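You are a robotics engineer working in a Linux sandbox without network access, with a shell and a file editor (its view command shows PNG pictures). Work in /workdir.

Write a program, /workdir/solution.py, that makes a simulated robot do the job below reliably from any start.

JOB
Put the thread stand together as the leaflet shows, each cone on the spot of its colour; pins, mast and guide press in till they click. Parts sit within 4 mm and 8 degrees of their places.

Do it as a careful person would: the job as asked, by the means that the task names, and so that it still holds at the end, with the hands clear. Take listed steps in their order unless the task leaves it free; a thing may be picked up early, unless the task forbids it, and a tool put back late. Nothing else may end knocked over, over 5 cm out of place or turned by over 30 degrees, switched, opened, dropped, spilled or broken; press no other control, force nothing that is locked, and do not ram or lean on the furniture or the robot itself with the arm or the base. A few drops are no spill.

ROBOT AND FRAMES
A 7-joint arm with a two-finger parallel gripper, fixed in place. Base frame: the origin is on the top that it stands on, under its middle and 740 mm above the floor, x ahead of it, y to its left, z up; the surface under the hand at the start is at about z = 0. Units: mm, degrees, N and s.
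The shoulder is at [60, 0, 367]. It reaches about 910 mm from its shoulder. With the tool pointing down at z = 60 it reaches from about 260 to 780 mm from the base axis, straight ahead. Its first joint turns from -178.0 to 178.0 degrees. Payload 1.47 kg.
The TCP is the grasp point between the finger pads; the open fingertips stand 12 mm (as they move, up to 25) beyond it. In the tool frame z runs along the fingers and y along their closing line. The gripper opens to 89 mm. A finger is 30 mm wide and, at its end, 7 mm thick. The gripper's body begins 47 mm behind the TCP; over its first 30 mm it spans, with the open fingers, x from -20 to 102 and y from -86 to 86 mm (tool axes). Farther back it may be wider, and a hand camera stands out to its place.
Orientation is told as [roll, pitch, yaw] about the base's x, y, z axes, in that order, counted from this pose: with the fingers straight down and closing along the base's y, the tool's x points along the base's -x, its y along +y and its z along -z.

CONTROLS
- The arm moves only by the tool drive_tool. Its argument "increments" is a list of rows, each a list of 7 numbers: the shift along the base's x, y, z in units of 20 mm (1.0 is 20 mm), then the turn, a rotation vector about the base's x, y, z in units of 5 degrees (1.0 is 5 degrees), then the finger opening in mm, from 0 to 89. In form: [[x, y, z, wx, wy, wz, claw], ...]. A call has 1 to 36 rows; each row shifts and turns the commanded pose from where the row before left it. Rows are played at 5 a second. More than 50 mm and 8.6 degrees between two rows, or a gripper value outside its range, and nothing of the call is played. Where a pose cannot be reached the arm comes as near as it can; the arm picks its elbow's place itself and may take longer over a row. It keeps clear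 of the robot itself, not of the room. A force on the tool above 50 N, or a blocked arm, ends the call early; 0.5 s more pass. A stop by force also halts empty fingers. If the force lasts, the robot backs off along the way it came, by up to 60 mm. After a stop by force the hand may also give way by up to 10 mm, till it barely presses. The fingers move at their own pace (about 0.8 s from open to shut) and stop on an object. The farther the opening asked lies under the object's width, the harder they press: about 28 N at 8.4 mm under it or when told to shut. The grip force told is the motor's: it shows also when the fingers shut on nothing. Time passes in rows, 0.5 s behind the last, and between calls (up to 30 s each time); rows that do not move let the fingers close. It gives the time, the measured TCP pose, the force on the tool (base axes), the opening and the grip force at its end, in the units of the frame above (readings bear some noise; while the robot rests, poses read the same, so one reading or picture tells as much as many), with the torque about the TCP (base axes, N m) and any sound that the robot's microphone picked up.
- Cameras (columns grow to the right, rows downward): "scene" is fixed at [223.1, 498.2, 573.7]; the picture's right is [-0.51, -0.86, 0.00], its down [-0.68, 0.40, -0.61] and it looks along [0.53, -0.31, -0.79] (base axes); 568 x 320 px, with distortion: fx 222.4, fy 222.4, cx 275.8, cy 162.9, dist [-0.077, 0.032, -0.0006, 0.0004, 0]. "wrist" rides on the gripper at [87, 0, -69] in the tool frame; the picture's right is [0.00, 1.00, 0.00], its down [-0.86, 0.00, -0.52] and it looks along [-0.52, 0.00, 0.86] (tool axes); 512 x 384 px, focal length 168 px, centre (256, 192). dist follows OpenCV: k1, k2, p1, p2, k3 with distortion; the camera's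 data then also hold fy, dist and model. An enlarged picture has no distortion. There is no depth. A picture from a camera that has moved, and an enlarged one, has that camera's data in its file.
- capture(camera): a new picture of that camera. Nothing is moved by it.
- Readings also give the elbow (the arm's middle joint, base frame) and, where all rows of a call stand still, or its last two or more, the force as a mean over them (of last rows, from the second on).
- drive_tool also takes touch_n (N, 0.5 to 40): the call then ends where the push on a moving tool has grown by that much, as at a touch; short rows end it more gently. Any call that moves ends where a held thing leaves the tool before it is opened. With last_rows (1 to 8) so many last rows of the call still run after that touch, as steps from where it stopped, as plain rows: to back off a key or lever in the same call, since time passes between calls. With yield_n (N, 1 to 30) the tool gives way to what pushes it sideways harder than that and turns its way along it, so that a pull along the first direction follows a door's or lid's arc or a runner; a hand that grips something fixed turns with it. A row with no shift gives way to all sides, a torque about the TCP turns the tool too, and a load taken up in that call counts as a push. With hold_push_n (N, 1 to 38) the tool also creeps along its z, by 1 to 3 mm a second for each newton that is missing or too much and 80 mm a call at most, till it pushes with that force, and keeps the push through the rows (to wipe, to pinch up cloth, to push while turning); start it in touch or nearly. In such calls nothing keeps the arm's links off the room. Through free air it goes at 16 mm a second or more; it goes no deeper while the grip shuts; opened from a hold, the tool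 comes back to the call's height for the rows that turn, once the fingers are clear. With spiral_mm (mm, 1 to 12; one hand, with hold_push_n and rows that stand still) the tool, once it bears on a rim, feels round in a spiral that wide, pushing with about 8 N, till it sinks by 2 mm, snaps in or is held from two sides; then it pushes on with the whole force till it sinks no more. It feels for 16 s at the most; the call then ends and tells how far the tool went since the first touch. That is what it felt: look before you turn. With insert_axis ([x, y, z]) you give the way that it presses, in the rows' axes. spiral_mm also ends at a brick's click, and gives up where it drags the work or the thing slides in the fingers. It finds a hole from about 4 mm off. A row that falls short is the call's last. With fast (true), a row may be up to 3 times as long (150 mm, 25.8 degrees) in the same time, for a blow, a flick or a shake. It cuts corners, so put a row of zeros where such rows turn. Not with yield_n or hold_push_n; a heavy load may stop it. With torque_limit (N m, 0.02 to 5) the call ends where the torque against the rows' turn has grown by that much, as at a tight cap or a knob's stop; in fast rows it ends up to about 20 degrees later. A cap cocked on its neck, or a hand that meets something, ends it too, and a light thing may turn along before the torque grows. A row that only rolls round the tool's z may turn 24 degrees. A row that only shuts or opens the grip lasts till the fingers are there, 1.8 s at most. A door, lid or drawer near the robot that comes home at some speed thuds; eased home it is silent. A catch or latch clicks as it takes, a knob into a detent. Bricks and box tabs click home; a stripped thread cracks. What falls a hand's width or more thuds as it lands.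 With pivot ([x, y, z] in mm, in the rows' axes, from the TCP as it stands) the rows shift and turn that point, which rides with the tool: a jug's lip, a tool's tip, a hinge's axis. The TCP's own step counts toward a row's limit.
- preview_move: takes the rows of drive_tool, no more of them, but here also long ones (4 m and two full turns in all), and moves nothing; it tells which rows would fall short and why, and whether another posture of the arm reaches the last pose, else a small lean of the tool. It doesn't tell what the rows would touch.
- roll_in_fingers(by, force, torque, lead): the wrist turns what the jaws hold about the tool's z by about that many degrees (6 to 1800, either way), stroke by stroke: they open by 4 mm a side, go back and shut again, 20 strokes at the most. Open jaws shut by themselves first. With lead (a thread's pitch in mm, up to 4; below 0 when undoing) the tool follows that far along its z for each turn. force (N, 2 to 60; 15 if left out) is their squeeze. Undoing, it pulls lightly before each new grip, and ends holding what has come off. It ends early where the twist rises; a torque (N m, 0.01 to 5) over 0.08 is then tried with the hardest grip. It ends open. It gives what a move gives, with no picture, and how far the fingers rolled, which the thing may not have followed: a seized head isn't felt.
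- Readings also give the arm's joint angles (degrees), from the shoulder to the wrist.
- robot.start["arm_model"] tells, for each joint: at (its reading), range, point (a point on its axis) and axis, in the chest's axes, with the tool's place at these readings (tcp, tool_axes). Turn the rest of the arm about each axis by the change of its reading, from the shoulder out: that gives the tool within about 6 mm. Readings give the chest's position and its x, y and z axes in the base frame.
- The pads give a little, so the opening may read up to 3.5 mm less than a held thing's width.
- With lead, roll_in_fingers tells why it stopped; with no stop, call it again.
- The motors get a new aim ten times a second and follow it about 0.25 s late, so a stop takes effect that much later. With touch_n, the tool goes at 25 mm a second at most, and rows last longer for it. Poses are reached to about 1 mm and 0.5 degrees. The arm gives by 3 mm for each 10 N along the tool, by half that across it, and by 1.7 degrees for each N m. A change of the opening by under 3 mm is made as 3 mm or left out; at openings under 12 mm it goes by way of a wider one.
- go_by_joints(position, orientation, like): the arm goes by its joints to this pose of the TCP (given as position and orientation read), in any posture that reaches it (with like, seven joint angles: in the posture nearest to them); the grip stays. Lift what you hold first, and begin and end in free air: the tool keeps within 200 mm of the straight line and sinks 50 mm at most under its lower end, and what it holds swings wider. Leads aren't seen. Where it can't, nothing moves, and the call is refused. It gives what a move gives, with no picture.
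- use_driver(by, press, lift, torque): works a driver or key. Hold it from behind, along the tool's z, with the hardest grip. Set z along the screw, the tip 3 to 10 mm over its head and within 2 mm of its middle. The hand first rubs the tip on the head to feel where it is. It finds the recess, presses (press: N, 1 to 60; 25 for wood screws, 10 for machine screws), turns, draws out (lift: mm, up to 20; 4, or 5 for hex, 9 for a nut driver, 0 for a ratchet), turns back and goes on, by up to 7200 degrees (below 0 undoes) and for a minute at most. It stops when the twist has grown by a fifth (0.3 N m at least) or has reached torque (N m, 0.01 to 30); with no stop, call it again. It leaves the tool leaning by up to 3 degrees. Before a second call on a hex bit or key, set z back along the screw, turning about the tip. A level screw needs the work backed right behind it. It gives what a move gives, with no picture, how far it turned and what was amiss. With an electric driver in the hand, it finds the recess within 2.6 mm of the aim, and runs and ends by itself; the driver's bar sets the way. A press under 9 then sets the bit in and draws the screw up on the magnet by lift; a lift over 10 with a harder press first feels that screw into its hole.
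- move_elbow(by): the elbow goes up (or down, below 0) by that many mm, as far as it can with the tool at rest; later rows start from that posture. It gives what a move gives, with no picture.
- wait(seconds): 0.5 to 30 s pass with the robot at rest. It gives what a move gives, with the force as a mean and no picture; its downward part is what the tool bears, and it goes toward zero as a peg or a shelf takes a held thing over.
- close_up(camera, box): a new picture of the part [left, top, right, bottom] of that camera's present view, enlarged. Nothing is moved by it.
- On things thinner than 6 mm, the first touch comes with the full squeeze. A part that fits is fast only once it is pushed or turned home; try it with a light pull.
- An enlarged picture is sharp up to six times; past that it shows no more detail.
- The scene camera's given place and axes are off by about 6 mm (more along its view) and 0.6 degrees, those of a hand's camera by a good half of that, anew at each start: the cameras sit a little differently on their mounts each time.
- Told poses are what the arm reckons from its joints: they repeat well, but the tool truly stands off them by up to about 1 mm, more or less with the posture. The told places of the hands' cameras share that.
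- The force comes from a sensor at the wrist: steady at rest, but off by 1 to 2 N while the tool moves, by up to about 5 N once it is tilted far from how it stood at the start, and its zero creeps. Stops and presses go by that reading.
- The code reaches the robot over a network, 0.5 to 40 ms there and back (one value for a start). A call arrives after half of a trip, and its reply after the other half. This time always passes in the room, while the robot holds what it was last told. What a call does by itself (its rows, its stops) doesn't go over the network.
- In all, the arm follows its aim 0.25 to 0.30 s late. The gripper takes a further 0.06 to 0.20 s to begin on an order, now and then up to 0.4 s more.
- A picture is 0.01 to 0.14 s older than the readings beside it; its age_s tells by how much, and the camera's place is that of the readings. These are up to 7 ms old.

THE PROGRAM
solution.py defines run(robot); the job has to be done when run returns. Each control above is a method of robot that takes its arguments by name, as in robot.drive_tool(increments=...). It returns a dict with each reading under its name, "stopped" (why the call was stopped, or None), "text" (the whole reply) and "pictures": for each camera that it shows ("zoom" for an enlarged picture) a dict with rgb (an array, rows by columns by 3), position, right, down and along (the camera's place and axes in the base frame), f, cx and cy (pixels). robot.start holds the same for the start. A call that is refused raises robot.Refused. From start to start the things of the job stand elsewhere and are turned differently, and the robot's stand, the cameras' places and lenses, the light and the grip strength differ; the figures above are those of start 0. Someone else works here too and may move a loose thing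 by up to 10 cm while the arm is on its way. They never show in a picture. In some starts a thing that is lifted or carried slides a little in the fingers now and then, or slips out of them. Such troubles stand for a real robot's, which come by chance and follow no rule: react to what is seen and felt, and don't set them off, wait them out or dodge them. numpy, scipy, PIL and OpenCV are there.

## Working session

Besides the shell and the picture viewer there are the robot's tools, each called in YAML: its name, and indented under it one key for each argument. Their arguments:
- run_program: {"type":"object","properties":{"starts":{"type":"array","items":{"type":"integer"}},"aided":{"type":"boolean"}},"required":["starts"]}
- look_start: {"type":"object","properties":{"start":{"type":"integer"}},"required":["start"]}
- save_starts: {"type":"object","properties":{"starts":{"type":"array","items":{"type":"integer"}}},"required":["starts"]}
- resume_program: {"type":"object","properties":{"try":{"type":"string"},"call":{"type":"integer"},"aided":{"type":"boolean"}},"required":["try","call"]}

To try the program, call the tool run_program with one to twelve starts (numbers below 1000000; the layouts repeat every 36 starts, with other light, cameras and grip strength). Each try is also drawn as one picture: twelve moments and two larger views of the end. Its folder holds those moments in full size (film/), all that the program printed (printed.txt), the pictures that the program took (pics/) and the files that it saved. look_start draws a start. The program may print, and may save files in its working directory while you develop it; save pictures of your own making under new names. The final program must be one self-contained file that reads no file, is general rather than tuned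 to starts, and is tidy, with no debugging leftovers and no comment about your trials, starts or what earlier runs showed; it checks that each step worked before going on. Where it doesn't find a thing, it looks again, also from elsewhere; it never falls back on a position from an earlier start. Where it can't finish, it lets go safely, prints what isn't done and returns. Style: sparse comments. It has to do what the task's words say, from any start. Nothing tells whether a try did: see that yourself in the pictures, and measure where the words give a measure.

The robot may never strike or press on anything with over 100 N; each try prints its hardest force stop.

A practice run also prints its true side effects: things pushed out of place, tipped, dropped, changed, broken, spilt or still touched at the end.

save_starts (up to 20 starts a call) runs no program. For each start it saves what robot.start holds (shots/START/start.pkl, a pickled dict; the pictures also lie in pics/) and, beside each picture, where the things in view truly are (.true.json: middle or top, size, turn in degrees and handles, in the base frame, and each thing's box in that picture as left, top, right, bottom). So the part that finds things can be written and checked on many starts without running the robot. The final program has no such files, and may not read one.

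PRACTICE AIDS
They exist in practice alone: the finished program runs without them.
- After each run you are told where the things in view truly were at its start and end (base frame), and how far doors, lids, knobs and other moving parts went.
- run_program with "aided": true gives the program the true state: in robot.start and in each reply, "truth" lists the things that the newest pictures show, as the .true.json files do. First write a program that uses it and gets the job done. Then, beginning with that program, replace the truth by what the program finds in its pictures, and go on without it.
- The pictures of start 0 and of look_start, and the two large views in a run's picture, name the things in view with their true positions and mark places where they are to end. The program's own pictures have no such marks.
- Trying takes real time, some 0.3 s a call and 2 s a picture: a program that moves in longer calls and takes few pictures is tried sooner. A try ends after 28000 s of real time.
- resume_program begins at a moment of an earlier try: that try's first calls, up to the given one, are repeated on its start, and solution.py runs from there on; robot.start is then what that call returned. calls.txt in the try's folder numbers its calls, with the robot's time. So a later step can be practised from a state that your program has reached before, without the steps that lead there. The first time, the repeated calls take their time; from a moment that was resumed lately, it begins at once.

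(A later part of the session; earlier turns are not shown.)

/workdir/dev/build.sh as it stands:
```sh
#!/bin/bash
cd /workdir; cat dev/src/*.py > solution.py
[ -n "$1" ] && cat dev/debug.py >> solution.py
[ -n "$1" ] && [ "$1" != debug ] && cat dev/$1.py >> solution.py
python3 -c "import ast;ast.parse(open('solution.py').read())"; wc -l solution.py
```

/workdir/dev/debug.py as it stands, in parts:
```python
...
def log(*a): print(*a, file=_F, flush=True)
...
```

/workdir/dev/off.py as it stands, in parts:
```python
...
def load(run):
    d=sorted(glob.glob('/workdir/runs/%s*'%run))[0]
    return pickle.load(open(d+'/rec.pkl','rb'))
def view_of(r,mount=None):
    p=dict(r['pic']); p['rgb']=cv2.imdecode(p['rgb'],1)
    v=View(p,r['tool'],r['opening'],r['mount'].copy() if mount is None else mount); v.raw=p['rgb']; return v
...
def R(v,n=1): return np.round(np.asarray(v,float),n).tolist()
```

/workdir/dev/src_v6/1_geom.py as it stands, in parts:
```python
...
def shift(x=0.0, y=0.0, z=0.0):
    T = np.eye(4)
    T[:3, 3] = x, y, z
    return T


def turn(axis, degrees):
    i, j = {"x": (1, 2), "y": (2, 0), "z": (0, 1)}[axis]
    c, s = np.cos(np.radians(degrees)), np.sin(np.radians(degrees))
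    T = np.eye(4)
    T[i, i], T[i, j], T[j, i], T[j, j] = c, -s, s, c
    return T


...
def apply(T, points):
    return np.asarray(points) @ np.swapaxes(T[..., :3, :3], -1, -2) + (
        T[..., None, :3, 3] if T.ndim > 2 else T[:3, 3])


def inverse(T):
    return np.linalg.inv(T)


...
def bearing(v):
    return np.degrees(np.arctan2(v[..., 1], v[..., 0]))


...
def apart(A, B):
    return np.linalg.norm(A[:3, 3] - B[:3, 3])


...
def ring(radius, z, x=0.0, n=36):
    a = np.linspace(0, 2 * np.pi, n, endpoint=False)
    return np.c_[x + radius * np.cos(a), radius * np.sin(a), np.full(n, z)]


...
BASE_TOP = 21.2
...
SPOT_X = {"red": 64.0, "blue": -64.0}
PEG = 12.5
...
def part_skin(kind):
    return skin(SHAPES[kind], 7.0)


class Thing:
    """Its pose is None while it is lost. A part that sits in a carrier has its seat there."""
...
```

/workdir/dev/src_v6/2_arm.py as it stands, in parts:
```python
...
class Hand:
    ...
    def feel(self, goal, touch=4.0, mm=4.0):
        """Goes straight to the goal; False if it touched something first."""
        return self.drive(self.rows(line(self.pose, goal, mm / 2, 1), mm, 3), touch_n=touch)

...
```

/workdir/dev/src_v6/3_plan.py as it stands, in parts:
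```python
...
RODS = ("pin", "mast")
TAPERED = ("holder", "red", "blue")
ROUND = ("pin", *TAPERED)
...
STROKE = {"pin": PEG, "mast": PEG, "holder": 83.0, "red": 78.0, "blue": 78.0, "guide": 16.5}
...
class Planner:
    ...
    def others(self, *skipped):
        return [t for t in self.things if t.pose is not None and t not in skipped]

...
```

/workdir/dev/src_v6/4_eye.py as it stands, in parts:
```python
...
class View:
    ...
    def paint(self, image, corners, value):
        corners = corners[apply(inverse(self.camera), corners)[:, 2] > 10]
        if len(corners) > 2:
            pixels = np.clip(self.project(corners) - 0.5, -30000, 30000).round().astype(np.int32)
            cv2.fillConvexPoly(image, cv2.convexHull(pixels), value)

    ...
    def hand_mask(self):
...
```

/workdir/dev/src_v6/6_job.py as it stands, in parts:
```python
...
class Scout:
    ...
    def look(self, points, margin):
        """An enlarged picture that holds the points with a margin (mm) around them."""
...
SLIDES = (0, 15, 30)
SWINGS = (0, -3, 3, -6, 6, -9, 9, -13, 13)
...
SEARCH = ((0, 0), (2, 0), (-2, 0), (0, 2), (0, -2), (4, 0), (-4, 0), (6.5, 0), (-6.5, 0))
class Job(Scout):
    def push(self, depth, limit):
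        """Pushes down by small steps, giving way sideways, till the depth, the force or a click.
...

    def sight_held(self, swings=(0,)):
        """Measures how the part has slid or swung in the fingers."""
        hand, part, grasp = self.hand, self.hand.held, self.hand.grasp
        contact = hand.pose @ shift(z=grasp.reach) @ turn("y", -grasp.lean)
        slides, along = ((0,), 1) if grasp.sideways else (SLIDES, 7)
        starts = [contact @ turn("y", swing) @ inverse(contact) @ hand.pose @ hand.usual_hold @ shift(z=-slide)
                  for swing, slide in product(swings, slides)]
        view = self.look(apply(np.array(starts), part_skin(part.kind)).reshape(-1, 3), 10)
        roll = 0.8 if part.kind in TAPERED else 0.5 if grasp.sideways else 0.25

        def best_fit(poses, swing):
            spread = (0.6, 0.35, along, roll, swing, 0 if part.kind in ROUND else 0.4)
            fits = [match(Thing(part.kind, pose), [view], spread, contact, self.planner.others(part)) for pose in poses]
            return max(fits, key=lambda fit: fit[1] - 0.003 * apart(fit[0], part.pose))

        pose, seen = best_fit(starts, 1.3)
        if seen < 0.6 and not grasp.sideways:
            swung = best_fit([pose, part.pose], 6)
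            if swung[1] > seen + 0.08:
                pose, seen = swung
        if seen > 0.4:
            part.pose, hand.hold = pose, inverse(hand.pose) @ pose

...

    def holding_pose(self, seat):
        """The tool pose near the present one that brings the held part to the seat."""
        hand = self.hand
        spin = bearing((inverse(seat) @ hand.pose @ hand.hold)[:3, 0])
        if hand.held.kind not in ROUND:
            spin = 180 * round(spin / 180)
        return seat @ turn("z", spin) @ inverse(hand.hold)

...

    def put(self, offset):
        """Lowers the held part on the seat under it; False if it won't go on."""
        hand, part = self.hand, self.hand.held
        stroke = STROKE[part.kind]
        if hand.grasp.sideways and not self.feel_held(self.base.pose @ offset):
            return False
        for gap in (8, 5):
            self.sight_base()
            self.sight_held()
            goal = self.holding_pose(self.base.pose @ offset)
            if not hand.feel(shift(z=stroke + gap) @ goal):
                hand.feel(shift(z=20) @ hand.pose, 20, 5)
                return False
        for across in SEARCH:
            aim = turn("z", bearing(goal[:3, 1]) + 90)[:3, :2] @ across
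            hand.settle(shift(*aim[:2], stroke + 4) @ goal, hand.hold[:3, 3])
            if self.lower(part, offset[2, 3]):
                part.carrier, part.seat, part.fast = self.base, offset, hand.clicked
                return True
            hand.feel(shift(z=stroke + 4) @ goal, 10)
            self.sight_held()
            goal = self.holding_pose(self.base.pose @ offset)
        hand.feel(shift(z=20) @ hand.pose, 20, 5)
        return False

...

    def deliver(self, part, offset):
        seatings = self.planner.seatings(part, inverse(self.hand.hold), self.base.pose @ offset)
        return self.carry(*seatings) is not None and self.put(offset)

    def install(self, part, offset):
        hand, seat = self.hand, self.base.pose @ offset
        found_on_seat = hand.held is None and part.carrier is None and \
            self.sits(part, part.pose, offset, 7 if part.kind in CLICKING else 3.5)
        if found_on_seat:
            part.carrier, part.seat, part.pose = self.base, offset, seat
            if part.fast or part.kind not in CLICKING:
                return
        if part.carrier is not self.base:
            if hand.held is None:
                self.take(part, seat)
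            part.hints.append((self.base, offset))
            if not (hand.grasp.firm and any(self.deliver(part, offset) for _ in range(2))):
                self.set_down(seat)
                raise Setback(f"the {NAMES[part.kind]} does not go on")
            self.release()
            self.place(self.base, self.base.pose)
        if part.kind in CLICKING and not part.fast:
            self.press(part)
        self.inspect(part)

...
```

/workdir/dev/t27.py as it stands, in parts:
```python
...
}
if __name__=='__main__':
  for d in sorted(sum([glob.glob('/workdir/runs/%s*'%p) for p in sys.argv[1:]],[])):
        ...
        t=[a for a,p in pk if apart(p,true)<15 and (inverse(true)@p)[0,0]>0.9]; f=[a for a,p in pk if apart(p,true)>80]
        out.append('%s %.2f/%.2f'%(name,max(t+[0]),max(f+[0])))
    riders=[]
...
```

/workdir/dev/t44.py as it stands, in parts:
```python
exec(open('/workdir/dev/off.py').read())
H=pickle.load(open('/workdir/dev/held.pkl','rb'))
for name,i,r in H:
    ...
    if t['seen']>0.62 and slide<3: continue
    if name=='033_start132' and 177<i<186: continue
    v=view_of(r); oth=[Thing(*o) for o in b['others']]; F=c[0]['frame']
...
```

```bash
cd /workdir; export OMP_NUM_THREADS=1 OPENBLAS_NUM_THREADS=1; python3 - <<'E'
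p='dev/src/6_job.py'; s=open(p).read()
a=s.index('    def sight_held(self'); b=s.index('    def holding_pose(self')
s=s[:a]+'''    def sight_held(self, felt=False):
        """Measures how the part has slid or swung in the fingers; if felt, its height is known by touch."""
        hand, part, grasp = self.hand, self.hand.held, self.hand.grasp
        contact = hand.pose @ shift(z=grasp.reach) @ turn("y", -grasp.lean)
        slides, along = ((0,), 1) if felt or grasp.sideways else (SLIDES, 7)
        starts = [contact @ turn("y", swing) @ inverse(contact) @ hand.pose @ hand.usual_hold @ shift(z=-slide)
                  for swing, slide in product(SWINGS if felt else (0,), slides)]
        view = self.look(apply(np.array(starts), part_skin(part.kind)).reshape(-1, 3), 10)
        if part.kind == "pin":
            # The bush of a hole looks like the pin's collar.
            for x in SPOT_X.values():
                view.paint(view.hand_mask(), apply(self.base.pose, ring(9.5, BASE_TOP, x)), 1)
        roll = 0.8 if part.kind in TAPERED else 0.5 if grasp.sideways else 0.25

        def best_fit(poses, across, swing):
            spread = (across, 0.35, along, roll, swing, 0 if part.kind in ROUND else 0.4)
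            fits = [match(Thing(part.kind, pose), [view], spread, contact, self.planner.others(part)) for pose in poses]
            return max(fits, key=lambda fit: fit[1] - 0.003 * apart(fit[0], part.pose))

        pose, seen = best_fit(starts, 4 if felt and not grasp.sideways else 0.6, 1.3)
        if seen < 0.7 and part.kind not in RODS:
            freedom = (4, 3) if part.kind in TAPERED else (0.6, 6)
            shifted = best_fit([pose, part.pose], *freedom)
            shifted = max(shifted, best_fit(shifted[:1], *freedom), key=lambda fit: fit[1])
            if shifted[1] > seen + 0.1:
                pose, seen = shifted
        if seen > 0.4:
            part.pose, hand.hold = pose, inverse(hand.pose) @ pose

    def feel_held(self, seat):
        """Finds the lower end of a rod by standing it on the base beside its hole."""
        hand, part = self.hand, self.hand.held
        goal = self.holding_pose(seat)
        beside = shift(*apply(turn("z", bearing(goal[:3, 2])), (-22, 0, PEG + 35))) @ goal
        hand.clicked = False
        touched = hand.feel(beside) and self.push(48, 4) < 48
        if touched:
            part.pose = shift(z=BASE_TOP - part.pose[2, 3]) @ part.pose
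            hand.hold = hand.usual_hold = inverse(hand.pose) @ part.pose
            self.sight_held(felt=True)
            hand.usual_hold = hand.hold
        hand.feel(shift(z=25) @ hand.pose, 20, 5)
        return touched and hand.feel(shift(z=PEG + 25) @ self.holding_pose(seat))

'''+s[b:]
open(p,'w').write(s)
E
cat > dev/t45.py <<'E'
# replays sight_held on recorded in-hand views: t45.py kind [felt]
exec(open('/workdir/dev/off.py').read())
import types
H=pickle.load(open('/workdir/dev/held.pkl','rb'))
def replay(r,kind,felt=False,dz=0.0,prev=None):
    c=r['calls']; v=view_of(r); F=c[0]['frame']; rel=inverse(r['tool'])@F
    lean=-np.degrees(np.arctan2(rel[0,2],rel[2,2]))
    part=Thing(kind,shift(z=dz)@c[0]['start'] if prev is None else prev); oth=[Thing(*o) for o in c[0]['others']]
    hand=types.SimpleNamespace(pose=r['tool'],held=part,grasp=types.SimpleNamespace(reach=rel[2,3],lean=lean,sideways=False),usual_hold=inverse(r['tool'])@shift(z=dz)@c[0]['start'])
    job=types.SimpleNamespace(hand=hand,look=lambda *a:v,base=[t for t in oth if t.kind=='base'][0],planner=types.SimpleNamespace(others=lambda *a:oth))
    Job.sight_held(job,felt); return part.pose,lean
FITS=[]; _m=match
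def match(*a,**k):
    FITS.append(_m(*a,**k)); return FITS[-1]
if __name__=='__main__':
  kind=sys.argv[1]; felt=len(sys.argv)>2; E=[]
  for name,i,r in H:
    c=r['calls']
    if c[0]['kind']!=kind or (name=='033_start132' and (60<i<150 or 177<i<191)): continue
    FITS.clear(); p,lean=replay(r,kind,felt); F=c[0]['frame']; d=inverse(F)[:3,:3]@(p-c[0]['start'])[:3,3]; D=inverse(F)@p@inverse(c[0]['start'])@F
    sw=np.degrees(np.arctan2(D[0,2],D[2,2])); E.append([*d,sw])
    rival=max([f[1]-0.003*apart(f[0],c[0]['start']) for f in FITS if apart(f[0],p)>8]+[0]); own=max([f[1] for f in FITS if apart(f[0],p)<3]+[0])
    if np.linalg.norm(d)>2.5 or abs(sw)>3 or rival>own-0.08: print(name[9:],i,'L%.0f'%lean,R(d),'s%.0f'%sw,'%.2f/%.2f'%(own,rival),end=' | ')
  E=np.array(E); print('\n',len(E),'median abs',R(np.median(abs(E),0),2),'p90',R(np.percentile(abs(E),90,axis=0),2))
E
(python3 dev/t45.py pin > /tmp/a.txt &  python3 dev/t45.py holder > /tmp/b.txt; wait); fold -w 210 /tmp/a.txt; fold -w 210 /tmp/b.txt
```

```text
103 44 L0 [-0.7, 0.1, 11.7] s-0 0.88/0.00 | 103 46 L-0 [-0.3, 0.3, 11.7] s-0 0.83/0.00 | 103 54 L-10 [-0.7, 0.2, 4.0] s-1 0.41/0.00 | 110 46 L-10 [-0.1, 0.0, -2.8] s-0 0.82/0.00 | 129 60 L-10 [-0.6, -0.0, 3.5] 
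s-0 0.42/0.22 | 132 57 L-10 [1.2, 0.2, 21.8] s1 0.70/0.00 | 132 59 L-10 [1.4, 0.2, 22.0] s1 0.73/0.00 | 132 60 L-10 [1.8, -0.1, 22.0] s1 0.75/0.00 | 
 140 median abs [0.28, 0.1, 0.6, 0.26] p90 [1.03, 0.26, 1.61, 0.71]
105 86 L-30 [-0.6, 0.1, 4.4] s-1 0.70/0.00 | 105 88 L-30 [-0.4, -0.1, 4.3] s-0 0.70/0.00 | 108 93 L-30 [-2.5, -0.7, 2.4] s1 0.86/0.00 | 108 95 L-30 [-2.9, -0.3, 2.9] s0 0.78/0.03 | 108 103 L-30 [-1.6, -0.6, 2.7
] s-1 0.78/0.00 | 108 105 L-30 [-1.4, -0.4, 2.5] s-1 0.75/0.00 | 112 84 L-30 [-4.7, -0.3, 4.6] s1 0.72/0.02 | 112 86 L-30 [-4.2, -0.3, 4.3] s1 0.76/0.00 | 112 87 L-30 [-7.0, -0.3, 5.2] s-3 0.82/0.00 | 112 88 L-
30 [-4.6, -0.2, 4.8] s-0 0.79/0.00 | 112 89 L-30 [-5.9, -0.7, 4.7] s-2 0.77/0.00 | 113 84 L-30 [-3.1, 0.6, 3.7] s-1 0.84/0.00 | 113 86 L-30 [-2.8, -0.3, 3.7] s-0 0.81/0.00 | 119 74 L-30 [-2.9, 0.0, 4.4] s1 0.73
/0.06 | 119 76 L-30 [-3.4, 0.1, 3.8] s1 0.78/0.00 | 121 86 L-30 [-2.4, 0.3, 4.2] s2 0.62/0.01 | 121 88 L-30 [-3.2, -0.1, 4.4] s1 0.66/0.12 | 121 89 L-30 [-2.1, -0.2, 2.2] s-4 0.65/0.00 | 131 86 L-30 [-2.8, 0.3,
 -0.5] s-2 0.73/0.00 | 132 173 L-30 [-5.1, 0.2, 6.8] s-2 0.61/0.00 | 132 175 L-30 [-4.9, 0.5, 7.8] s1 0.69/0.09 | 132 176 L-30 [-7.8, 0.2, 9.8] s-0 0.79/0.38 | 132 177 L-30 [-4.9, 0.0, 7.5] s-1 0.59/0.05 | 
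 138 median abs [0.34, 0.26, 0.51, 0.21] p90 [2.85, 0.59, 3.92, 0.79]
```

```bash
cd /workdir; export OMP_NUM_THREADS=1 OPENBLAS_NUM_THREADS=1; cat > dev/t46.py <<'E'
__name__='x'
exec(open('/workdir/dev/t45.py').read())
kind=sys.argv[1]; E=[]
for name,i,r in H:
    c=r['calls']
    if c[0]['kind']!=kind: continue
    if name=='033_start132' and i in (57,59,60):
        dz=21.2+(r['tool'][2,3]-109.8)-c[0]['start'][2,3]
        p,_=replay(r,kind,True,dz); print(i,'tip-tcp',R(p[:3,3]-r['tool'][:3,3]),'tilt',R(np.degrees(np.arccos(p[2,2]))),R(max(f[1] for f in FITS[-9:]),2)); continue
    if name=='033_start132' and 60<i<150 or (name[9:]=='103' and i<50): continue
    if r['tool'][2,3]<(112 if kind=='pin' else 215): continue
    p,_=replay(r,kind,True); F=c[0]['frame']; d=inverse(F)[:3,:3]@(p-c[0]['start'])[:3,3]; D=inverse(F)@p@inverse(c[0]['start'])@F
    E.append([*d,np.degrees(np.arctan2(D[0,2],D[2,2]))])
E=np.array(E); print(kind,len(E),'median',R(np.median(E,0),2),'abs',R(np.median(abs(E),0),2),'p90',R(np.percentile(abs(E),90,axis=0),2),'max',R(abs(E).max(0)))
E
(python3 dev/t46.py pin > /tmp/a.txt &  python3 dev/t46.py mast > /tmp/b.txt; wait); cat /tmp/a.txt /tmp/b.txt
```

```text
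57 tip-tcp [0.2, -0.1, -87.5] tilt 5.8 0.72
59 tip-tcp [-0.5, 1.3, -87.5] tilt 4.6 0.83
60 tip-tcp [0.1, 0.5, -87.4] tilt 5.3 0.82
pin 66 median [1.11, 0.02, -0.5, 5.58] abs [1.34, 0.09, 0.51, 5.59] p90 [2.63, 0.24, 0.92, 8.42] max [4.7, 0.3, 1.9, 12.3]
mast 34 median [0.67, 0.06, -0.39, 0.37] abs [0.82, 0.25, 0.44, 0.62] p90 [2.04, 0.51, 0.67, 3.7] max [3.3, 0.8, 1.1, 5.2]
```

```bash
cd /workdir; export OMP_NUM_THREADS=1 OPENBLAS_NUM_THREADS=1; python3 - <<'E'
p='dev/src/6_job.py'; s=open(p).read()
s=s.replace('''        slides, along = ((0,), 1) if felt or grasp.sideways else (SLIDES, 7)
''','''        slides, along = ((0,), 1) if felt or grasp.sideways else (SLIDES, 7)
        swings = SWINGS if felt and grasp.sideways else (0,)
''').replace('product(SWINGS if felt else (0,), slides)]','product(swings, slides)]')
open(p,'w').write(s)
E
sed -i 's/FITS\[-9:\]/FITS[-1:]/' dev/t46.py; (python3 dev/t46.py pin > /tmp/a.txt &  python3 dev/t46.py mast > /tmp/b.txt; wait); cat /tmp/a.txt /tmp/b.txt
```

```text
57 tip-tcp [-0.3, 2.5, -88.5] tilt 0.3 0.6
59 tip-tcp [-0.9, 3.3, -87.9] tilt 0.4 0.67
60 tip-tcp [-0.4, 3.0, -88.5] tilt 0.7 0.57
pin 66 median [-0.27, 0.0, -0.06, 0.1] abs [0.8, 0.09, 0.06, 0.12] p90 [1.39, 0.22, 0.55, 0.36] max [1.8, 0.3, 1.0, 0.7]
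mast 34 median [0.32, 0.06, -0.17, 0.1] abs [0.67, 0.25, 0.22, 0.29] p90 [1.69, 0.51, 0.52, 0.57] max [2.5, 0.8, 1.5, 0.7]
```

```bash
cd /workdir; python3 - <<'E'
p='dev/src/6_job.py'; s=open(p).read()
def rep(a,b):
    global s
    assert s.count(a)==1,a
    s=s.replace(a,b)
rep('''    def put(self, offset):
        """Lowers the held part on the seat under it; False if it won't go on."""
        hand, part = self.hand, self.hand.held
        stroke = STROKE[part.kind]
        if hand.grasp.sideways and not self.feel_held(self.base.pose @ offset):
            return False
''','''    def put(self, offset, again):
        """Lowers the held part on the seat under it; False if it won't go on."""
        hand, part = self.hand, self.hand.held
        stroke, search = STROKE[part.kind], SEARCH
        if part.kind in RODS:
            if not (again or hand.grasp.sideways):
                search = SEARCH[:3]
            elif not self.feel_held(self.base.pose @ offset):
                return False
''')
rep("        for across in SEARCH:\n","        for across in search:\n")
rep('''    def deliver(self, part, offset):
''','''    def deliver(self, part, offset, again):
''')
rep("is not None and self.put(offset)","is not None and self.put(offset, again)")
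rep("any(self.deliver(part, offset) for _ in range(2))","any(self.deliver(part, offset, again) for again in (False, True))")
open(p,'w').write(s)
E
cat > dev/felt.py <<'E'

# practice harness: skips the first delivery of rods, so that the touch-off path runs
_put1 = Job.put
def _put(self, offset, again):
    if self.hand.held.kind in RODS and not again: return False
    return _put1(self, offset, again)
Job.put = _put
E
grep -n "sight_held\|\.put(\|deliver" dev/lay*.py dev/resume.py dev/plantest.py | head; dev/build.sh felt
```

```text
1894 solution.py
```

run_program:
  starts: [24,4,13,17]
  aided: true

```text
start 24: the program ran to its end; ended at 900 s after 922 calls; force stops 0; side effects: none; picture: runs/034_start24/film.png
truly, at the start (base frame, mm): thread stand base middle [49.0, -250.0, 11.0], turned 2.0 degrees; cone holder middle [266.0, 51.0, 23.0], turned -91.0 degrees; red thread cone middle [325.0, -438.0, 50.0], turned 73.0 degrees; cone holder middle [194.0, -64.0, 23.0], turned 1.0 degrees; blue thread cone middle [190.0, -362.0, 50.0], turned 66.0 degrees; spool pin middle [323.0, -30.0, 57.0], turned -91.0 degrees; spool pin middle [322.0, -90.0, 57.0], turned -91.0 degrees; stand mast middle [322.0, -150.0, 111.0], turned -91.0 degrees; thread guide middle [134.0, -500.0, 11.0], turned -106.0 degrees; leaflet middle [494.0, -233.0, 133.0], turned -95.0 degrees; parts board middle [322.0, -90.0, 11.0], turned -91.0 degrees
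truly, at the end (base frame, mm): thread stand base middle [49.0, -250.0, 11.0], turned 2.0 degrees; cone holder middle [114.0, -247.0, 44.0], turned 173.0 degrees; red thread cone middle [-15.0, -253.0, 76.0], turned -7.0 degrees; cone holder middle [-14.0, -252.0, 44.0], turned -94.0 degrees; blue thread cone middle [112.0, -247.0, 76.0], turned -104.0 degrees; spool pin middle [-14.0, -252.0, 56.0], turned 151.0 degrees; stand mast middle [49.0, -250.0, 110.0], turned -178.0 degrees; thread guide middle [49.0, -250.0, 206.0], turned -178.0 degrees
The thread stand is together.

start 4: the program ran to its end; ended at 796 s after 863 calls; force stops 0; side effects: none; picture: runs/034_start4/film.png
truly, at the start (base frame, mm): thread stand base middle [394.0, 268.0, 11.0], turned 0.0 degrees; cone holder middle [199.0, 161.0, 23.0], turned -29.0 degrees; red thread cone middle [412.0, 126.0, 50.0], turned -25.0 degrees; cone holder middle [8.0, 314.0, 23.0], turned -25.0 degrees; blue thread cone middle [708.0, 251.0, 50.0], turned 116.0 degrees; spool pin middle [98.0, 333.0, 57.0], turned -17.0 degrees; spool pin middle [155.0, 316.0, 57.0], turned -17.0 degrees; stand mast middle [212.0, 298.0, 111.0], turned -17.0 degrees; thread guide middle [591.0, 81.0, 11.0], turned 134.0 degrees; leaflet middle [473.0, 494.0, 133.0], turned -1.0 degrees; parts board middle [155.0, 316.0, 11.0], turned -17.0 degrees
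truly, at the end (base frame, mm): thread stand base middle [394.0, 268.0, 11.0], turned 0.0 degrees; cone holder middle [330.0, 268.0, 44.0], turned 59.0 degrees; red thread cone middle [330.0, 269.0, 76.0], turned 42.0 degrees; cone holder middle [458.0, 268.0, 44.0], turned -97.0 degrees; blue thread cone middle [459.0, 267.0, 76.0], turned 71.0 degrees; spool pin middle [458.0, 268.0, 56.0], turned -57.0 degrees; stand mast middle [394.0, 268.0, 110.0], turned 0.0 degrees; thread guide middle [394.0, 268.0, 206.0], turned 180.0 degrees; leaflet middle [473.0, 494.0, 133.0], turned -1.0 degrees; parts board middle [155.0, 316.0, 11.0], turned -17.0 degrees
The thread stand is together.

start 13: the program ran to its end; ended at 706 s after 746 calls; force stops 0; side effects: none; picture: runs/034_start13/film.png
truly, at the start (base frame, mm): thread stand base middle [297.0, -15.0, 11.0], turned 50.0 degrees; cone holder middle [180.0, 108.0, 23.0], turned 9.0 degrees; red thread cone middle [578.0, -5.0, 50.0], turned 173.0 degrees; cone holder middle [136.0, 219.0, 23.0], turned 168.0 degrees; blue thread cone middle [385.0, 183.0, 50.0], turned 7.0 degrees; spool pin middle [222.0, 352.0, 57.0], turned -51.0 degrees; spool pin middle [259.0, 305.0, 57.0], turned -51.0 degrees; stand mast middle [297.0, 259.0, 111.0], turned -51.0 degrees; thread guide middle [456.0, -157.0, 11.0], turned 132.0 degrees
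truly, at the end (base frame, mm): thread stand base middle [297.0, -14.0, 11.0], turned 50.0 degrees; cone holder middle [256.0, -63.0, 44.0], turned -58.0 degrees; red thread cone middle [257.0, -64.0, 76.0], turned 155.0 degrees; cone holder middle [339.0, 35.0, 44.0], turned 109.0 degrees; blue thread cone middle [339.0, 35.0, 76.0], turned 20.0 degrees; spool pin middle [339.0, 34.0, 56.0], turned -119.0 degrees; stand mast middle [297.0, -14.0, 110.0], turned -131.0 degrees; thread guide middle [297.0, -14.0, 206.0], turned -131.0 degrees; leaflet middle [566.0, 237.0, 133.0], turned -44.0 degrees
The thread stand is together.

start 17: the program ran to its end; ended at 737 s after 802 calls; force stops 0; side effects: none; picture: runs/034_start17/film.png
truly, at the start (base frame, mm): thread stand base middle [392.0, -108.0, 11.0], turned -3.0 degrees; cone holder middle [617.0, -6.0, 23.0], turned 65.0 degrees; red thread cone middle [540.0, -263.0, 50.0], turned 120.0 degrees; cone holder middle [295.0, 64.0, 23.0], turned 152.0 degrees; blue thread cone middle [709.0, -106.0, 50.0], turned -9.0 degrees; spool pin middle [392.0, 166.0, 57.0], turned -23.0 degrees; spool pin middle [447.0, 143.0, 57.0], turned -23.0 degrees; stand mast middle [502.0, 119.0, 111.0], turned -23.0 degrees; thread guide middle [739.0, -235.0, 11.0], turned 81.0 degrees
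truly, at the end (base frame, mm): thread stand base middle [392.0, -109.0, 11.0], turned -3.0 degrees; cone holder middle [456.0, -111.0, 44.0], turned 74.0 degrees; red thread cone middle [329.0, -106.0, 76.0], turned 125.0 degrees; cone holder middle [328.0, -106.0, 44.0], turned 89.0 degrees; blue thread cone middle [457.0, -111.0, 76.0], turned -12.0 degrees; spool pin middle [456.0, -111.0, 56.0], turned -61.0 degrees; stand mast middle [392.0, -109.0, 110.0], turned -3.0 degrees; thread guide middle [392.0, -109.0, 206.0], turned -3.0 degrees; parts board middle [447.0, 142.0, 11.0], turned -23.0 degrees
The thread stand is together.
```

```bash
cd /workdir; for r in 24 4 13 17; do echo "== $r"; awk '/^> take/{printf "\n%s:",$3} /^> feel_held/{printf " feel"} /^< lower/{printf " L%s",substr($3,1,1)} /^> press/{printf " press"} /snap/{printf " SNAP"} /thud/{printf " THUD"} /^!  install/{printf " [%s %s]",$3,$4} END{print ""}' runs/034_start$r/log.txt | tr '\n' ' '; echo; done;  awk '/^> feel_held/{p=1} p&&/^ fit.*(pin|mast)/{print} /^> lower/{p=0}' runs/034_start24/log.txt runs/034_start4/log.txt | awk '/^ fit/{if($2!=v){if(best)print best; best="";s=0;v=$2} if($6>s){s=$6;best=$0}} END{print best}' | sed 's/moved.*err/err/' | cut -c1-130
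```

```text
== 24
 pin: feel SNAP LT pin: feel SNAP LT mast: [Lost mast] mast: feel SNAP LT holder: LT holder: LT red: LT blue: THUD [Lost blue] blue: [Lost blue] blue: LT guide: SNAP LT 
== 4
 pin: feel SNAP LT pin: feel SNAP LT mast: feel LT press SNAP holder: LT holder: LT red: LT blue: LT guide: LT press SNAP 
== 13
 pin: feel SNAP LT pin: feel SNAP LT mast: feel SNAP LT holder: LT holder: LT red: LT blue: LT guide: SNAP LT 
== 17
 pin: feel SNAP LT pin: feel SNAP LT mast: feel SNAP LT holder: LT holder: LT red: LT blue: LT guide: [Lost guide] guide: SNAP LT 
 fit v44 n1 pin seen 0.53 at [-21.1, -273.5, 68.6] tilt 0 err [-0.1, 0.5, -0.4] tilt 0 dyaw 
 fit v46 n1 pin seen 0.76 at [-15.2, -251.8, 94.6] tilt 0 err [-0.2, 1.2, 0.6] tilt 0 dyaw 
 fit v48 n1 pin seen 0.81 at [-15.6, -251.2, 76.6] tilt 0 err [-0.6, 0.8, 0.6] tilt 0 dyaw 
 fit v56 n1 pin seen 0.54 at [117.3, -269.3, 68.7] tilt 0 err [-0.7, 0.7, -0.3] tilt 0 dyaw 
 fit v58 n1 pin seen 0.57 at [111.9, -247.1, 94.8] tilt 0 err [-1.1, 0.9, 0.8] tilt 1 dyaw 
 fit v60 n1 pin seen 0.78 at [112.7, -247.3, 77.6] tilt 0 err [-1.3, 0.7, 1.6] tilt 0 dyaw 
 fit v86 n1 mast seen 0.86 at [26.4, -250.6, 122.7] tilt 0 err [-0.6, 0.4, -0.3] tilt 0 dyaw 0.3
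 fit v88 n1 mast seen 0.93 at [48.5, -249.3, 147.8] tilt 0 err [-0.5, -0.3, 0.8] tilt 0 dyaw -0.2
 fit v90 n1 mast seen 1.00 at [49.2, -249.4, 132.3] tilt 0 err [-0.8, -0.4, 2.3] tilt 0 dyaw 0.2
 fit v44 n1 pin seen 0.53 at [337.5, 288.8, 68.6] tilt 0 err [-0.5, -2.2, -0.4] tilt 1 dyaw 
 fit v46 n1 pin seen 0.58 at [329.4, 267.0, 93.9] tilt 0 err [-0.6, -2.0, 0.9] tilt 0 dyaw 
 fit v48 n1 pin seen 0.82 at [330.0, 266.3, 77.0] tilt 1 err [-1.0, -2.7, 0.0] tilt 0 dyaw 
 fit v56 n1 pin seen 0.71 at [465.2, 286.9, 68.7] tilt 0 err [-0.8, -3.1, -0.3] tilt 0 dyaw 
 fit v58 n1 pin seen 0.62 at [457.5, 266.0, 93.2] tilt 0 err [-1.5, -4.0, -0.8] tilt 0 dyaw 
 fit v60 n1 pin seen 0.80 at [457.8, 266.6, 76.2] tilt 1 err [-1.2, -3.4, -0.8] tilt 0 dyaw 
 fit v68 n1 mast seen 0.90 at [372.3, 266.0, 122.6] tilt 1 err [0.3, -2.0, -0.4] tilt 0 dyaw 0.5
 fit v70 n1 mast seen 0.90 at [392.9, 266.3, 146.8] tilt 0 err [-0.1, -2.7, -1.2] tilt 1 dyaw -0.0
 fit v72 n1 mast seen 0.90 at [394.7, 266.6, 131.0] tilt 0 err [-0.3, -2.4, -1.0] tilt 1 dyaw -0.0
```

```bash
cd /workdir; for r in 24 17; do echo "== $r"; grep -B5 -E '^!  install' runs/034_start$r/log.txt | grep -v '^! ' | cut -c1-165 | sed 's/ tilt [0-9]* dyaw.*//'; done
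```

```text
== 24
   #337 drive [0.7, -0.0, 0.7] [321.4, -151.3, 180.2] F [0.1, 0.3, 0.5] w 35.6 0.0 
   #338 drive [-0.6, 0.7, -0.2] [321.1, -150.2, 180.1] F [-0.1, 0.4, 0.2] w 35.6 0.0 
   #339 drive 2 [321.1, -150.2, 180.1] F [0.1, 0.2, 0.4] w 12.1 27.8 
   #340 drive 4 [320.8, -150.0, 200.6] F [0.1, 0.5, -0.5] w 12.1 28.2 
   #342 drive 4 [320.5, -150.0, 321.7] F [0.2, 0.5, 0.3] w 0.0 22.5 stopped in row 4: the held thing left the tool; the commanded pose is 
--
 fit v125 n1 blue seen 0.95 at [188.8, -362.0, 50.0] tilt 0 moved [0.2, 0.1, 0.0] [0.0, 0.0, 0.0] err [-1.2, -0.0, 0.0]
   #702 drive 7 [190.7, -363.7, 81.8] F [0.2, 0.1, 0.6] w 72.4 0.1 
   #703 drive 2 [190.6, -363.6, 81.7] F [0.0, 0.4, 0.8] w 44.4 27.6 
   #704 drive 4 [190.3, -363.4, 101.7] F [0.2, 0.1, -0.6] w 44.4 27.4 
   #706 drive 4 [190.4, -364.0, 226.0] F [0.1, -0.2, 0.3] w 32.3 1.5 heard: thud stopped in row 4: the held thing left the tool; the commanded pose is 
--
 aud v142 n1 blue seen 0.90 at [188.1, -360.5, 50.0] tilt 0 moved [0.4, 1.1, 0.0] [0.0, 0.0, 0.0] err [-0.9, 1.5, 0.0]
 aud v142 n1 guide seen 0.97 at [133.8, -498.7, 11.0] tilt 0 moved [1.5, 1.0, 0.0] [0.0, 0.0, 0.0] err [-0.2, 1.3, 0.0]
   #744 drive 7 [196.6, -371.7, 145.5] F [0.4, 0.1, 0.4] w 72.4 0.0 
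 fit v143 n1 blue seen 0.10 at [190.2, -366.1, 50.0] tilt 0 moved [2.5, -4.4, 0.0] [0.0, 0.0, 0.0] err [54.2, -10.1, 27.0]
== 17
   #688 drive 3 [740.5, -233.0, 93.2] F [0.6, 0.4, -0.4] w 52.1 0.1 
 fit v116 n1 guide seen 0.96 at [738.7, -234.4, 11.0] tilt 0 moved [-1.5, -1.3, 0.0] [0.0, 0.0, -0.1] err [-0.3, 0.6, 0.0]
   #691 drive 7 [738.4, -234.8, 60.1] F [0.5, 0.1, -0.5] w 52.1 0.1 
 aud v117 n1 guide seen 0.00 at [738.7, -234.4, 11.0] tilt 0 moved [0.0, 0.0, 0.0] [0.0, 0.0, 0.0] err [73.7, -64.4, 0.0]
```

```bash
cd /workdir; rm -rf dev/src_v6; cp -r dev/src dev/src_v6; dev/build.sh debug; cat > dev/brief.sh <<'E'
#!/bin/bash
for d in /workdir/runs/$1*; do echo -n "== $(basename $d | sed 's/.*start//') $(grep -v '^$' $d/printed.txt | head -1 | cut -c1-90)"
awk '/^> take/{printf " | %s:",$3} /^> feel_held/{printf " feel"} /^< lower/{printf " %s",substr($3,1,1)} /^> press/{printf " press"} /^> shove/{printf " shove"} /^> set_down/{printf " down"} /snap/{printf "*"} /thud/{printf " THUD"} /left the tool/{printf " SLIP"} /^!  install/{printf " [%s %s]",$3,$4} END{print ""}' $d/log.txt; done
E
chmod +x dev/brief.sh
```

```text
1887 solution.py
```

run_program:
  starts: [136,137,138,139,140,141]

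```text
start 136: the program ran to its end; ended at 655 s after 695 calls; force stops 0; side effects: none; picture: runs/035_start136/film.png
truly, at the start (base frame, mm): thread stand base middle [405.0, 286.0, 11.0], turned 79.0 degrees; cone holder middle [227.0, 217.0, 23.0], turned -14.0 degrees; red thread cone middle [547.0, 233.0, 50.0], turned -81.0 degrees; cone holder middle [61.0, 315.0, 23.0], turned 171.0 degrees; blue thread cone middle [429.0, 462.0, 50.0], turned 162.0 degrees; spool pin middle [169.0, 353.0, 57.0], turned -2.0 degrees; spool pin middle [229.0, 350.0, 57.0], turned -2.0 degrees; stand mast middle [289.0, 348.0, 111.0], turned -2.0 degrees; thread guide middle [634.0, 395.0, 11.0], turned 149.0 degrees; parts board middle [229.0, 350.0, 11.0], turned -2.0 degrees; leaflet middle [358.0, 626.0, 133.0], turned 0.0 degrees
truly, at the end (base frame, mm): thread stand base middle [405.0, 286.0, 11.0], turned 79.0 degrees; cone holder middle [418.0, 349.0, 44.0], turned -18.0 degrees; red thread cone middle [393.0, 223.0, 76.0], turned -61.0 degrees; cone holder middle [393.0, 223.0, 44.0], turned 114.0 degrees; blue thread cone middle [417.0, 349.0, 76.0], turned 159.0 degrees; spool pin middle [417.0, 349.0, 56.0], turned -18.0 degrees; stand mast middle [405.0, 286.0, 110.0], turned -100.0 degrees; thread guide middle [405.0, 286.0, 206.0], turned -101.0 degrees; parts board middle [229.0, 350.0, 11.0], turned -2.0 degrees; leaflet middle [358.0, 626.0, 133.0], turned 0.0 degrees
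The thread stand is together.

start 137: the program ran to its end; ended at 605 s after 630 calls; force stops 0; side effects: none; picture: runs/035_start137/film.png
truly, at the start (base frame, mm): thread stand base middle [384.0, -38.0, 11.0], turned 32.0 degrees; cone holder middle [441.0, 177.0, 23.0], turned 75.0 degrees; red thread cone middle [656.0, 38.0, 50.0], turned 56.0 degrees; cone holder middle [251.0, 95.0, 23.0], turned 17.0 degrees; blue thread cone middle [549.0, 67.0, 50.0], turned 161.0 degrees; spool pin middle [165.0, 321.0, 57.0], turned -47.0 degrees; spool pin middle [205.0, 276.0, 57.0], turned -47.0 degrees; stand mast middle [246.0, 232.0, 111.0], turned -47.0 degrees; thread guide middle [569.0, -167.0, 11.0], turned -174.0 degrees
truly, at the end (base frame, mm): thread stand base middle [384.0, -38.0, 11.0], turned 32.0 degrees; cone holder middle [439.0, -5.0, 44.0], turned 54.0 degrees; red thread cone middle [329.0, -73.0, 76.0], turned 35.0 degrees; cone holder middle [330.0, -72.0, 44.0], turned -34.0 degrees; blue thread cone middle [439.0, -5.0, 76.0], turned 149.0 degrees; spool pin middle [439.0, -5.0, 56.0], turned -117.0 degrees; stand mast middle [384.0, -38.0, 110.0], turned -149.0 degrees; thread guide middle [384.0, -38.0, 206.0], turned -149.0 degrees
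The thread stand is together.

start 138: the program ran to its end; ended at 716 s after 737 calls; force stops 0; side effects: none; picture: runs/035_start138/film.png
truly, at the start (base frame, mm): thread stand base middle [506.0, -316.0, 11.0], turned -16.0 degrees; cone holder middle [358.0, -182.0, 23.0], turned -108.0 degrees; red thread cone middle [495.0, -50.0, 50.0], turned 20.0 degrees; cone holder middle [380.0, 211.0, 23.0], turned 47.0 degrees; blue thread cone middle [643.0, -191.0, 50.0], turned -44.0 degrees; spool pin middle [295.0, 107.0, 57.0], turned -56.0 degrees; spool pin middle [329.0, 58.0, 57.0], turned -56.0 degrees; stand mast middle [363.0, 8.0, 111.0], turned -56.0 degrees; thread guide middle [618.0, -41.0, 11.0], turned 129.0 degrees; parts board middle [329.0, 58.0, 11.0], turned -56.0 degrees
truly, at the end (base frame, mm): thread stand base middle [506.0, -316.0, 11.0], turned -16.0 degrees; cone holder middle [568.0, -335.0, 44.0], turned -113.0 degrees; red thread cone middle [445.0, -297.0, 76.0], turned -19.0 degrees; cone holder middle [445.0, -298.0, 44.0], turned -23.0 degrees; blue thread cone middle [567.0, -333.0, 76.0], turned -73.0 degrees; spool pin middle [568.0, -335.0, 56.0], turned -102.0 degrees; stand mast middle [506.0, -316.0, 110.0], turned -16.0 degrees; thread guide middle [506.0, -316.0, 206.0], turned 164.0 degrees
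The thread stand is together.

start 139: the program ran to its end; ended at 592 s after 601 calls; force stops 0; side effects: none; picture: runs/035_start139/film.png
truly, at the start (base frame, mm): thread stand base middle [335.0, 26.0, 11.0], turned -176.0 degrees; cone holder middle [201.0, 190.0, 23.0], turned -46.0 degrees; red thread cone middle [528.0, -34.0, 50.0], turned 13.0 degrees; cone holder middle [103.0, 284.0, 23.0], turned -131.0 degrees; blue thread cone middle [428.0, 218.0, 50.0], turned -43.0 degrees; spool pin middle [260.0, 384.0, 57.0], turned -44.0 degrees; spool pin middle [304.0, 342.0, 57.0], turned -44.0 degrees; stand mast middle [347.0, 301.0, 111.0], turned -44.0 degrees; thread guide middle [574.0, -175.0, 11.0], turned 90.0 degrees; leaflet middle [565.0, 310.0, 133.0], turned -45.0 degrees; parts board middle [304.0, 342.0, 11.0], turned -44.0 degrees
truly, at the end (base frame, mm): thread stand base middle [335.0, 26.0, 11.0], turned -176.0 degrees; cone holder middle [399.0, 30.0, 44.0], turned -85.0 degrees; red thread cone middle [400.0, 31.0, 76.0], turned 24.0 degrees; cone holder middle [271.0, 22.0, 44.0], turned -163.0 degrees; blue thread cone middle [271.0, 22.0, 76.0], turned -70.0 degrees; spool pin middle [399.0, 31.0, 56.0], turned -116.0 degrees; stand mast middle [335.0, 26.0, 110.0], turned 5.0 degrees; thread guide middle [335.0, 26.0, 206.0], turned -176.0 degrees; leaflet middle [565.0, 310.0, 133.0], turned -45.0 degrees
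The thread stand is together.

start 140: the program ran to its end; ended at 649 s after 675 calls; force stops 0; side effects: none; picture: runs/035_start140/film.png
truly, at the start (base frame, mm): thread stand base middle [397.0, 115.0, 11.0], turned 155.0 degrees; cone holder middle [217.0, 42.0, 23.0], turned -177.0 degrees; red thread cone middle [306.0, -131.0, 50.0], turned 38.0 degrees; cone holder middle [16.0, 337.0, 23.0], turned -35.0 degrees; blue thread cone middle [238.0, -201.0, 50.0], turned -55.0 degrees; spool pin middle [199.0, 368.0, 57.0], turned -46.0 degrees; spool pin middle [240.0, 325.0, 57.0], turned -46.0 degrees; stand mast middle [282.0, 281.0, 111.0], turned -46.0 degrees; thread guide middle [494.0, -168.0, 11.0], turned -47.0 degrees
truly, at the end (base frame, mm): thread stand base middle [397.0, 115.0, 11.0], turned 155.0 degrees; cone holder middle [455.0, 87.0, 44.0], turned -174.0 degrees; red thread cone middle [455.0, 87.0, 76.0], turned 58.0 degrees; cone holder middle [339.0, 143.0, 44.0], turned -94.0 degrees; blue thread cone middle [339.0, 142.0, 76.0], turned 84.0 degrees; spool pin middle [455.0, 87.0, 56.0], turned -110.0 degrees; stand mast middle [397.0, 115.0, 110.0], turned -25.0 degrees; thread guide middle [397.0, 115.0, 206.0], turned -25.0 degrees; leaflet middle [536.0, 267.0, 133.0], turned -46.0 degrees; parts board middle [240.0, 325.0, 11.0], turned -46.0 degrees
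The thread stand is together.

start 141: the program ran to its end; ended at 658 s after 672 calls; force stops 0; side effects: none; picture: runs/035_start141/film.png
truly, at the start (base frame, mm): thread stand base middle [516.0, -48.0, 11.0], turned -110.0 degrees; cone holder middle [334.0, 40.0, 23.0], turned 32.0 degrees; red thread cone middle [736.0, -150.0, 50.0], turned 92.0 degrees; cone holder middle [253.0, 137.0, 23.0], turned 33.0 degrees; blue thread cone middle [790.0, 25.0, 50.0], turned -13.0 degrees; spool pin middle [328.0, 261.0, 57.0], turned -42.0 degrees; spool pin middle [373.0, 221.0, 57.0], turned -42.0 degrees; stand mast middle [417.0, 180.0, 111.0], turned -42.0 degrees; thread guide middle [443.0, -264.0, 11.0], turned 152.0 degrees; leaflet middle [581.0, 247.0, 133.0], turned -43.0 degrees; parts board middle [373.0, 221.0, 11.0], turned -42.0 degrees
truly, at the end (base frame, mm): thread stand base middle [516.0, -48.0, 11.0], turned -110.0 degrees; cone holder middle [539.0, 12.0, 44.0], turned 26.0 degrees; red thread cone middle [539.0, 12.0, 76.0], turned 11.0 degrees; cone holder middle [494.0, -108.0, 44.0], turned -18.0 degrees; blue thread cone middle [494.0, -107.0, 76.0], turned -26.0 degrees; spool pin middle [538.0, 12.0, 56.0], turned -135.0 degrees; stand mast middle [516.0, -48.0, 110.0], turned -110.0 degrees; thread guide middle [516.0, -48.0, 206.0], turned -110.0 degrees; leaflet middle [581.0, 247.0, 133.0], turned -43.0 degrees; parts board middle [373.0, 221.0, 11.0], turned -42.0 degrees
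The thread stand is together.
```

```bash
cd /workdir; dev/brief.sh 035; ls runs/035_start136 | head -20; du -sh runs; df -h /workdir | tail -1
```

```text
== 136 The thread stand is together. | pin:* T | pin:* T | mast:* T | holder: T | holder: T | red: T | blue: T | guide: [Lost guide] | guide: T press*
== 137 The thread stand is together. | pin:* T | pin:* T | mast: F F* T | holder: T | holder: T | red: T | blue: T | guide:* T
== 138 The thread stand is together. | pin:* T | pin:* T | mast:* T | holder: T | holder: T | red: T | blue: T | guide: T press*
== 139 The thread stand is together. | pin:* T | pin:* T | mast:* T | holder: T | holder: T | red: T | blue: T | guide:* T
== 140 The thread stand is together. | pin:* T | pin:* T | mast:* T | holder: T | holder: T | red: T | blue: T | guide: T press*
== 141 The thread stand is together. | pin:* T | pin:* T | mast:* T | holder: T | holder: T | red: T | blue: T | guide: T press*
calls.txt
film
film.png
log.txt
pics
printed.txt
rec.pkl
solution.py
7.8G	runs
/dev/vda        252G  9.4G   72G  12% /
```

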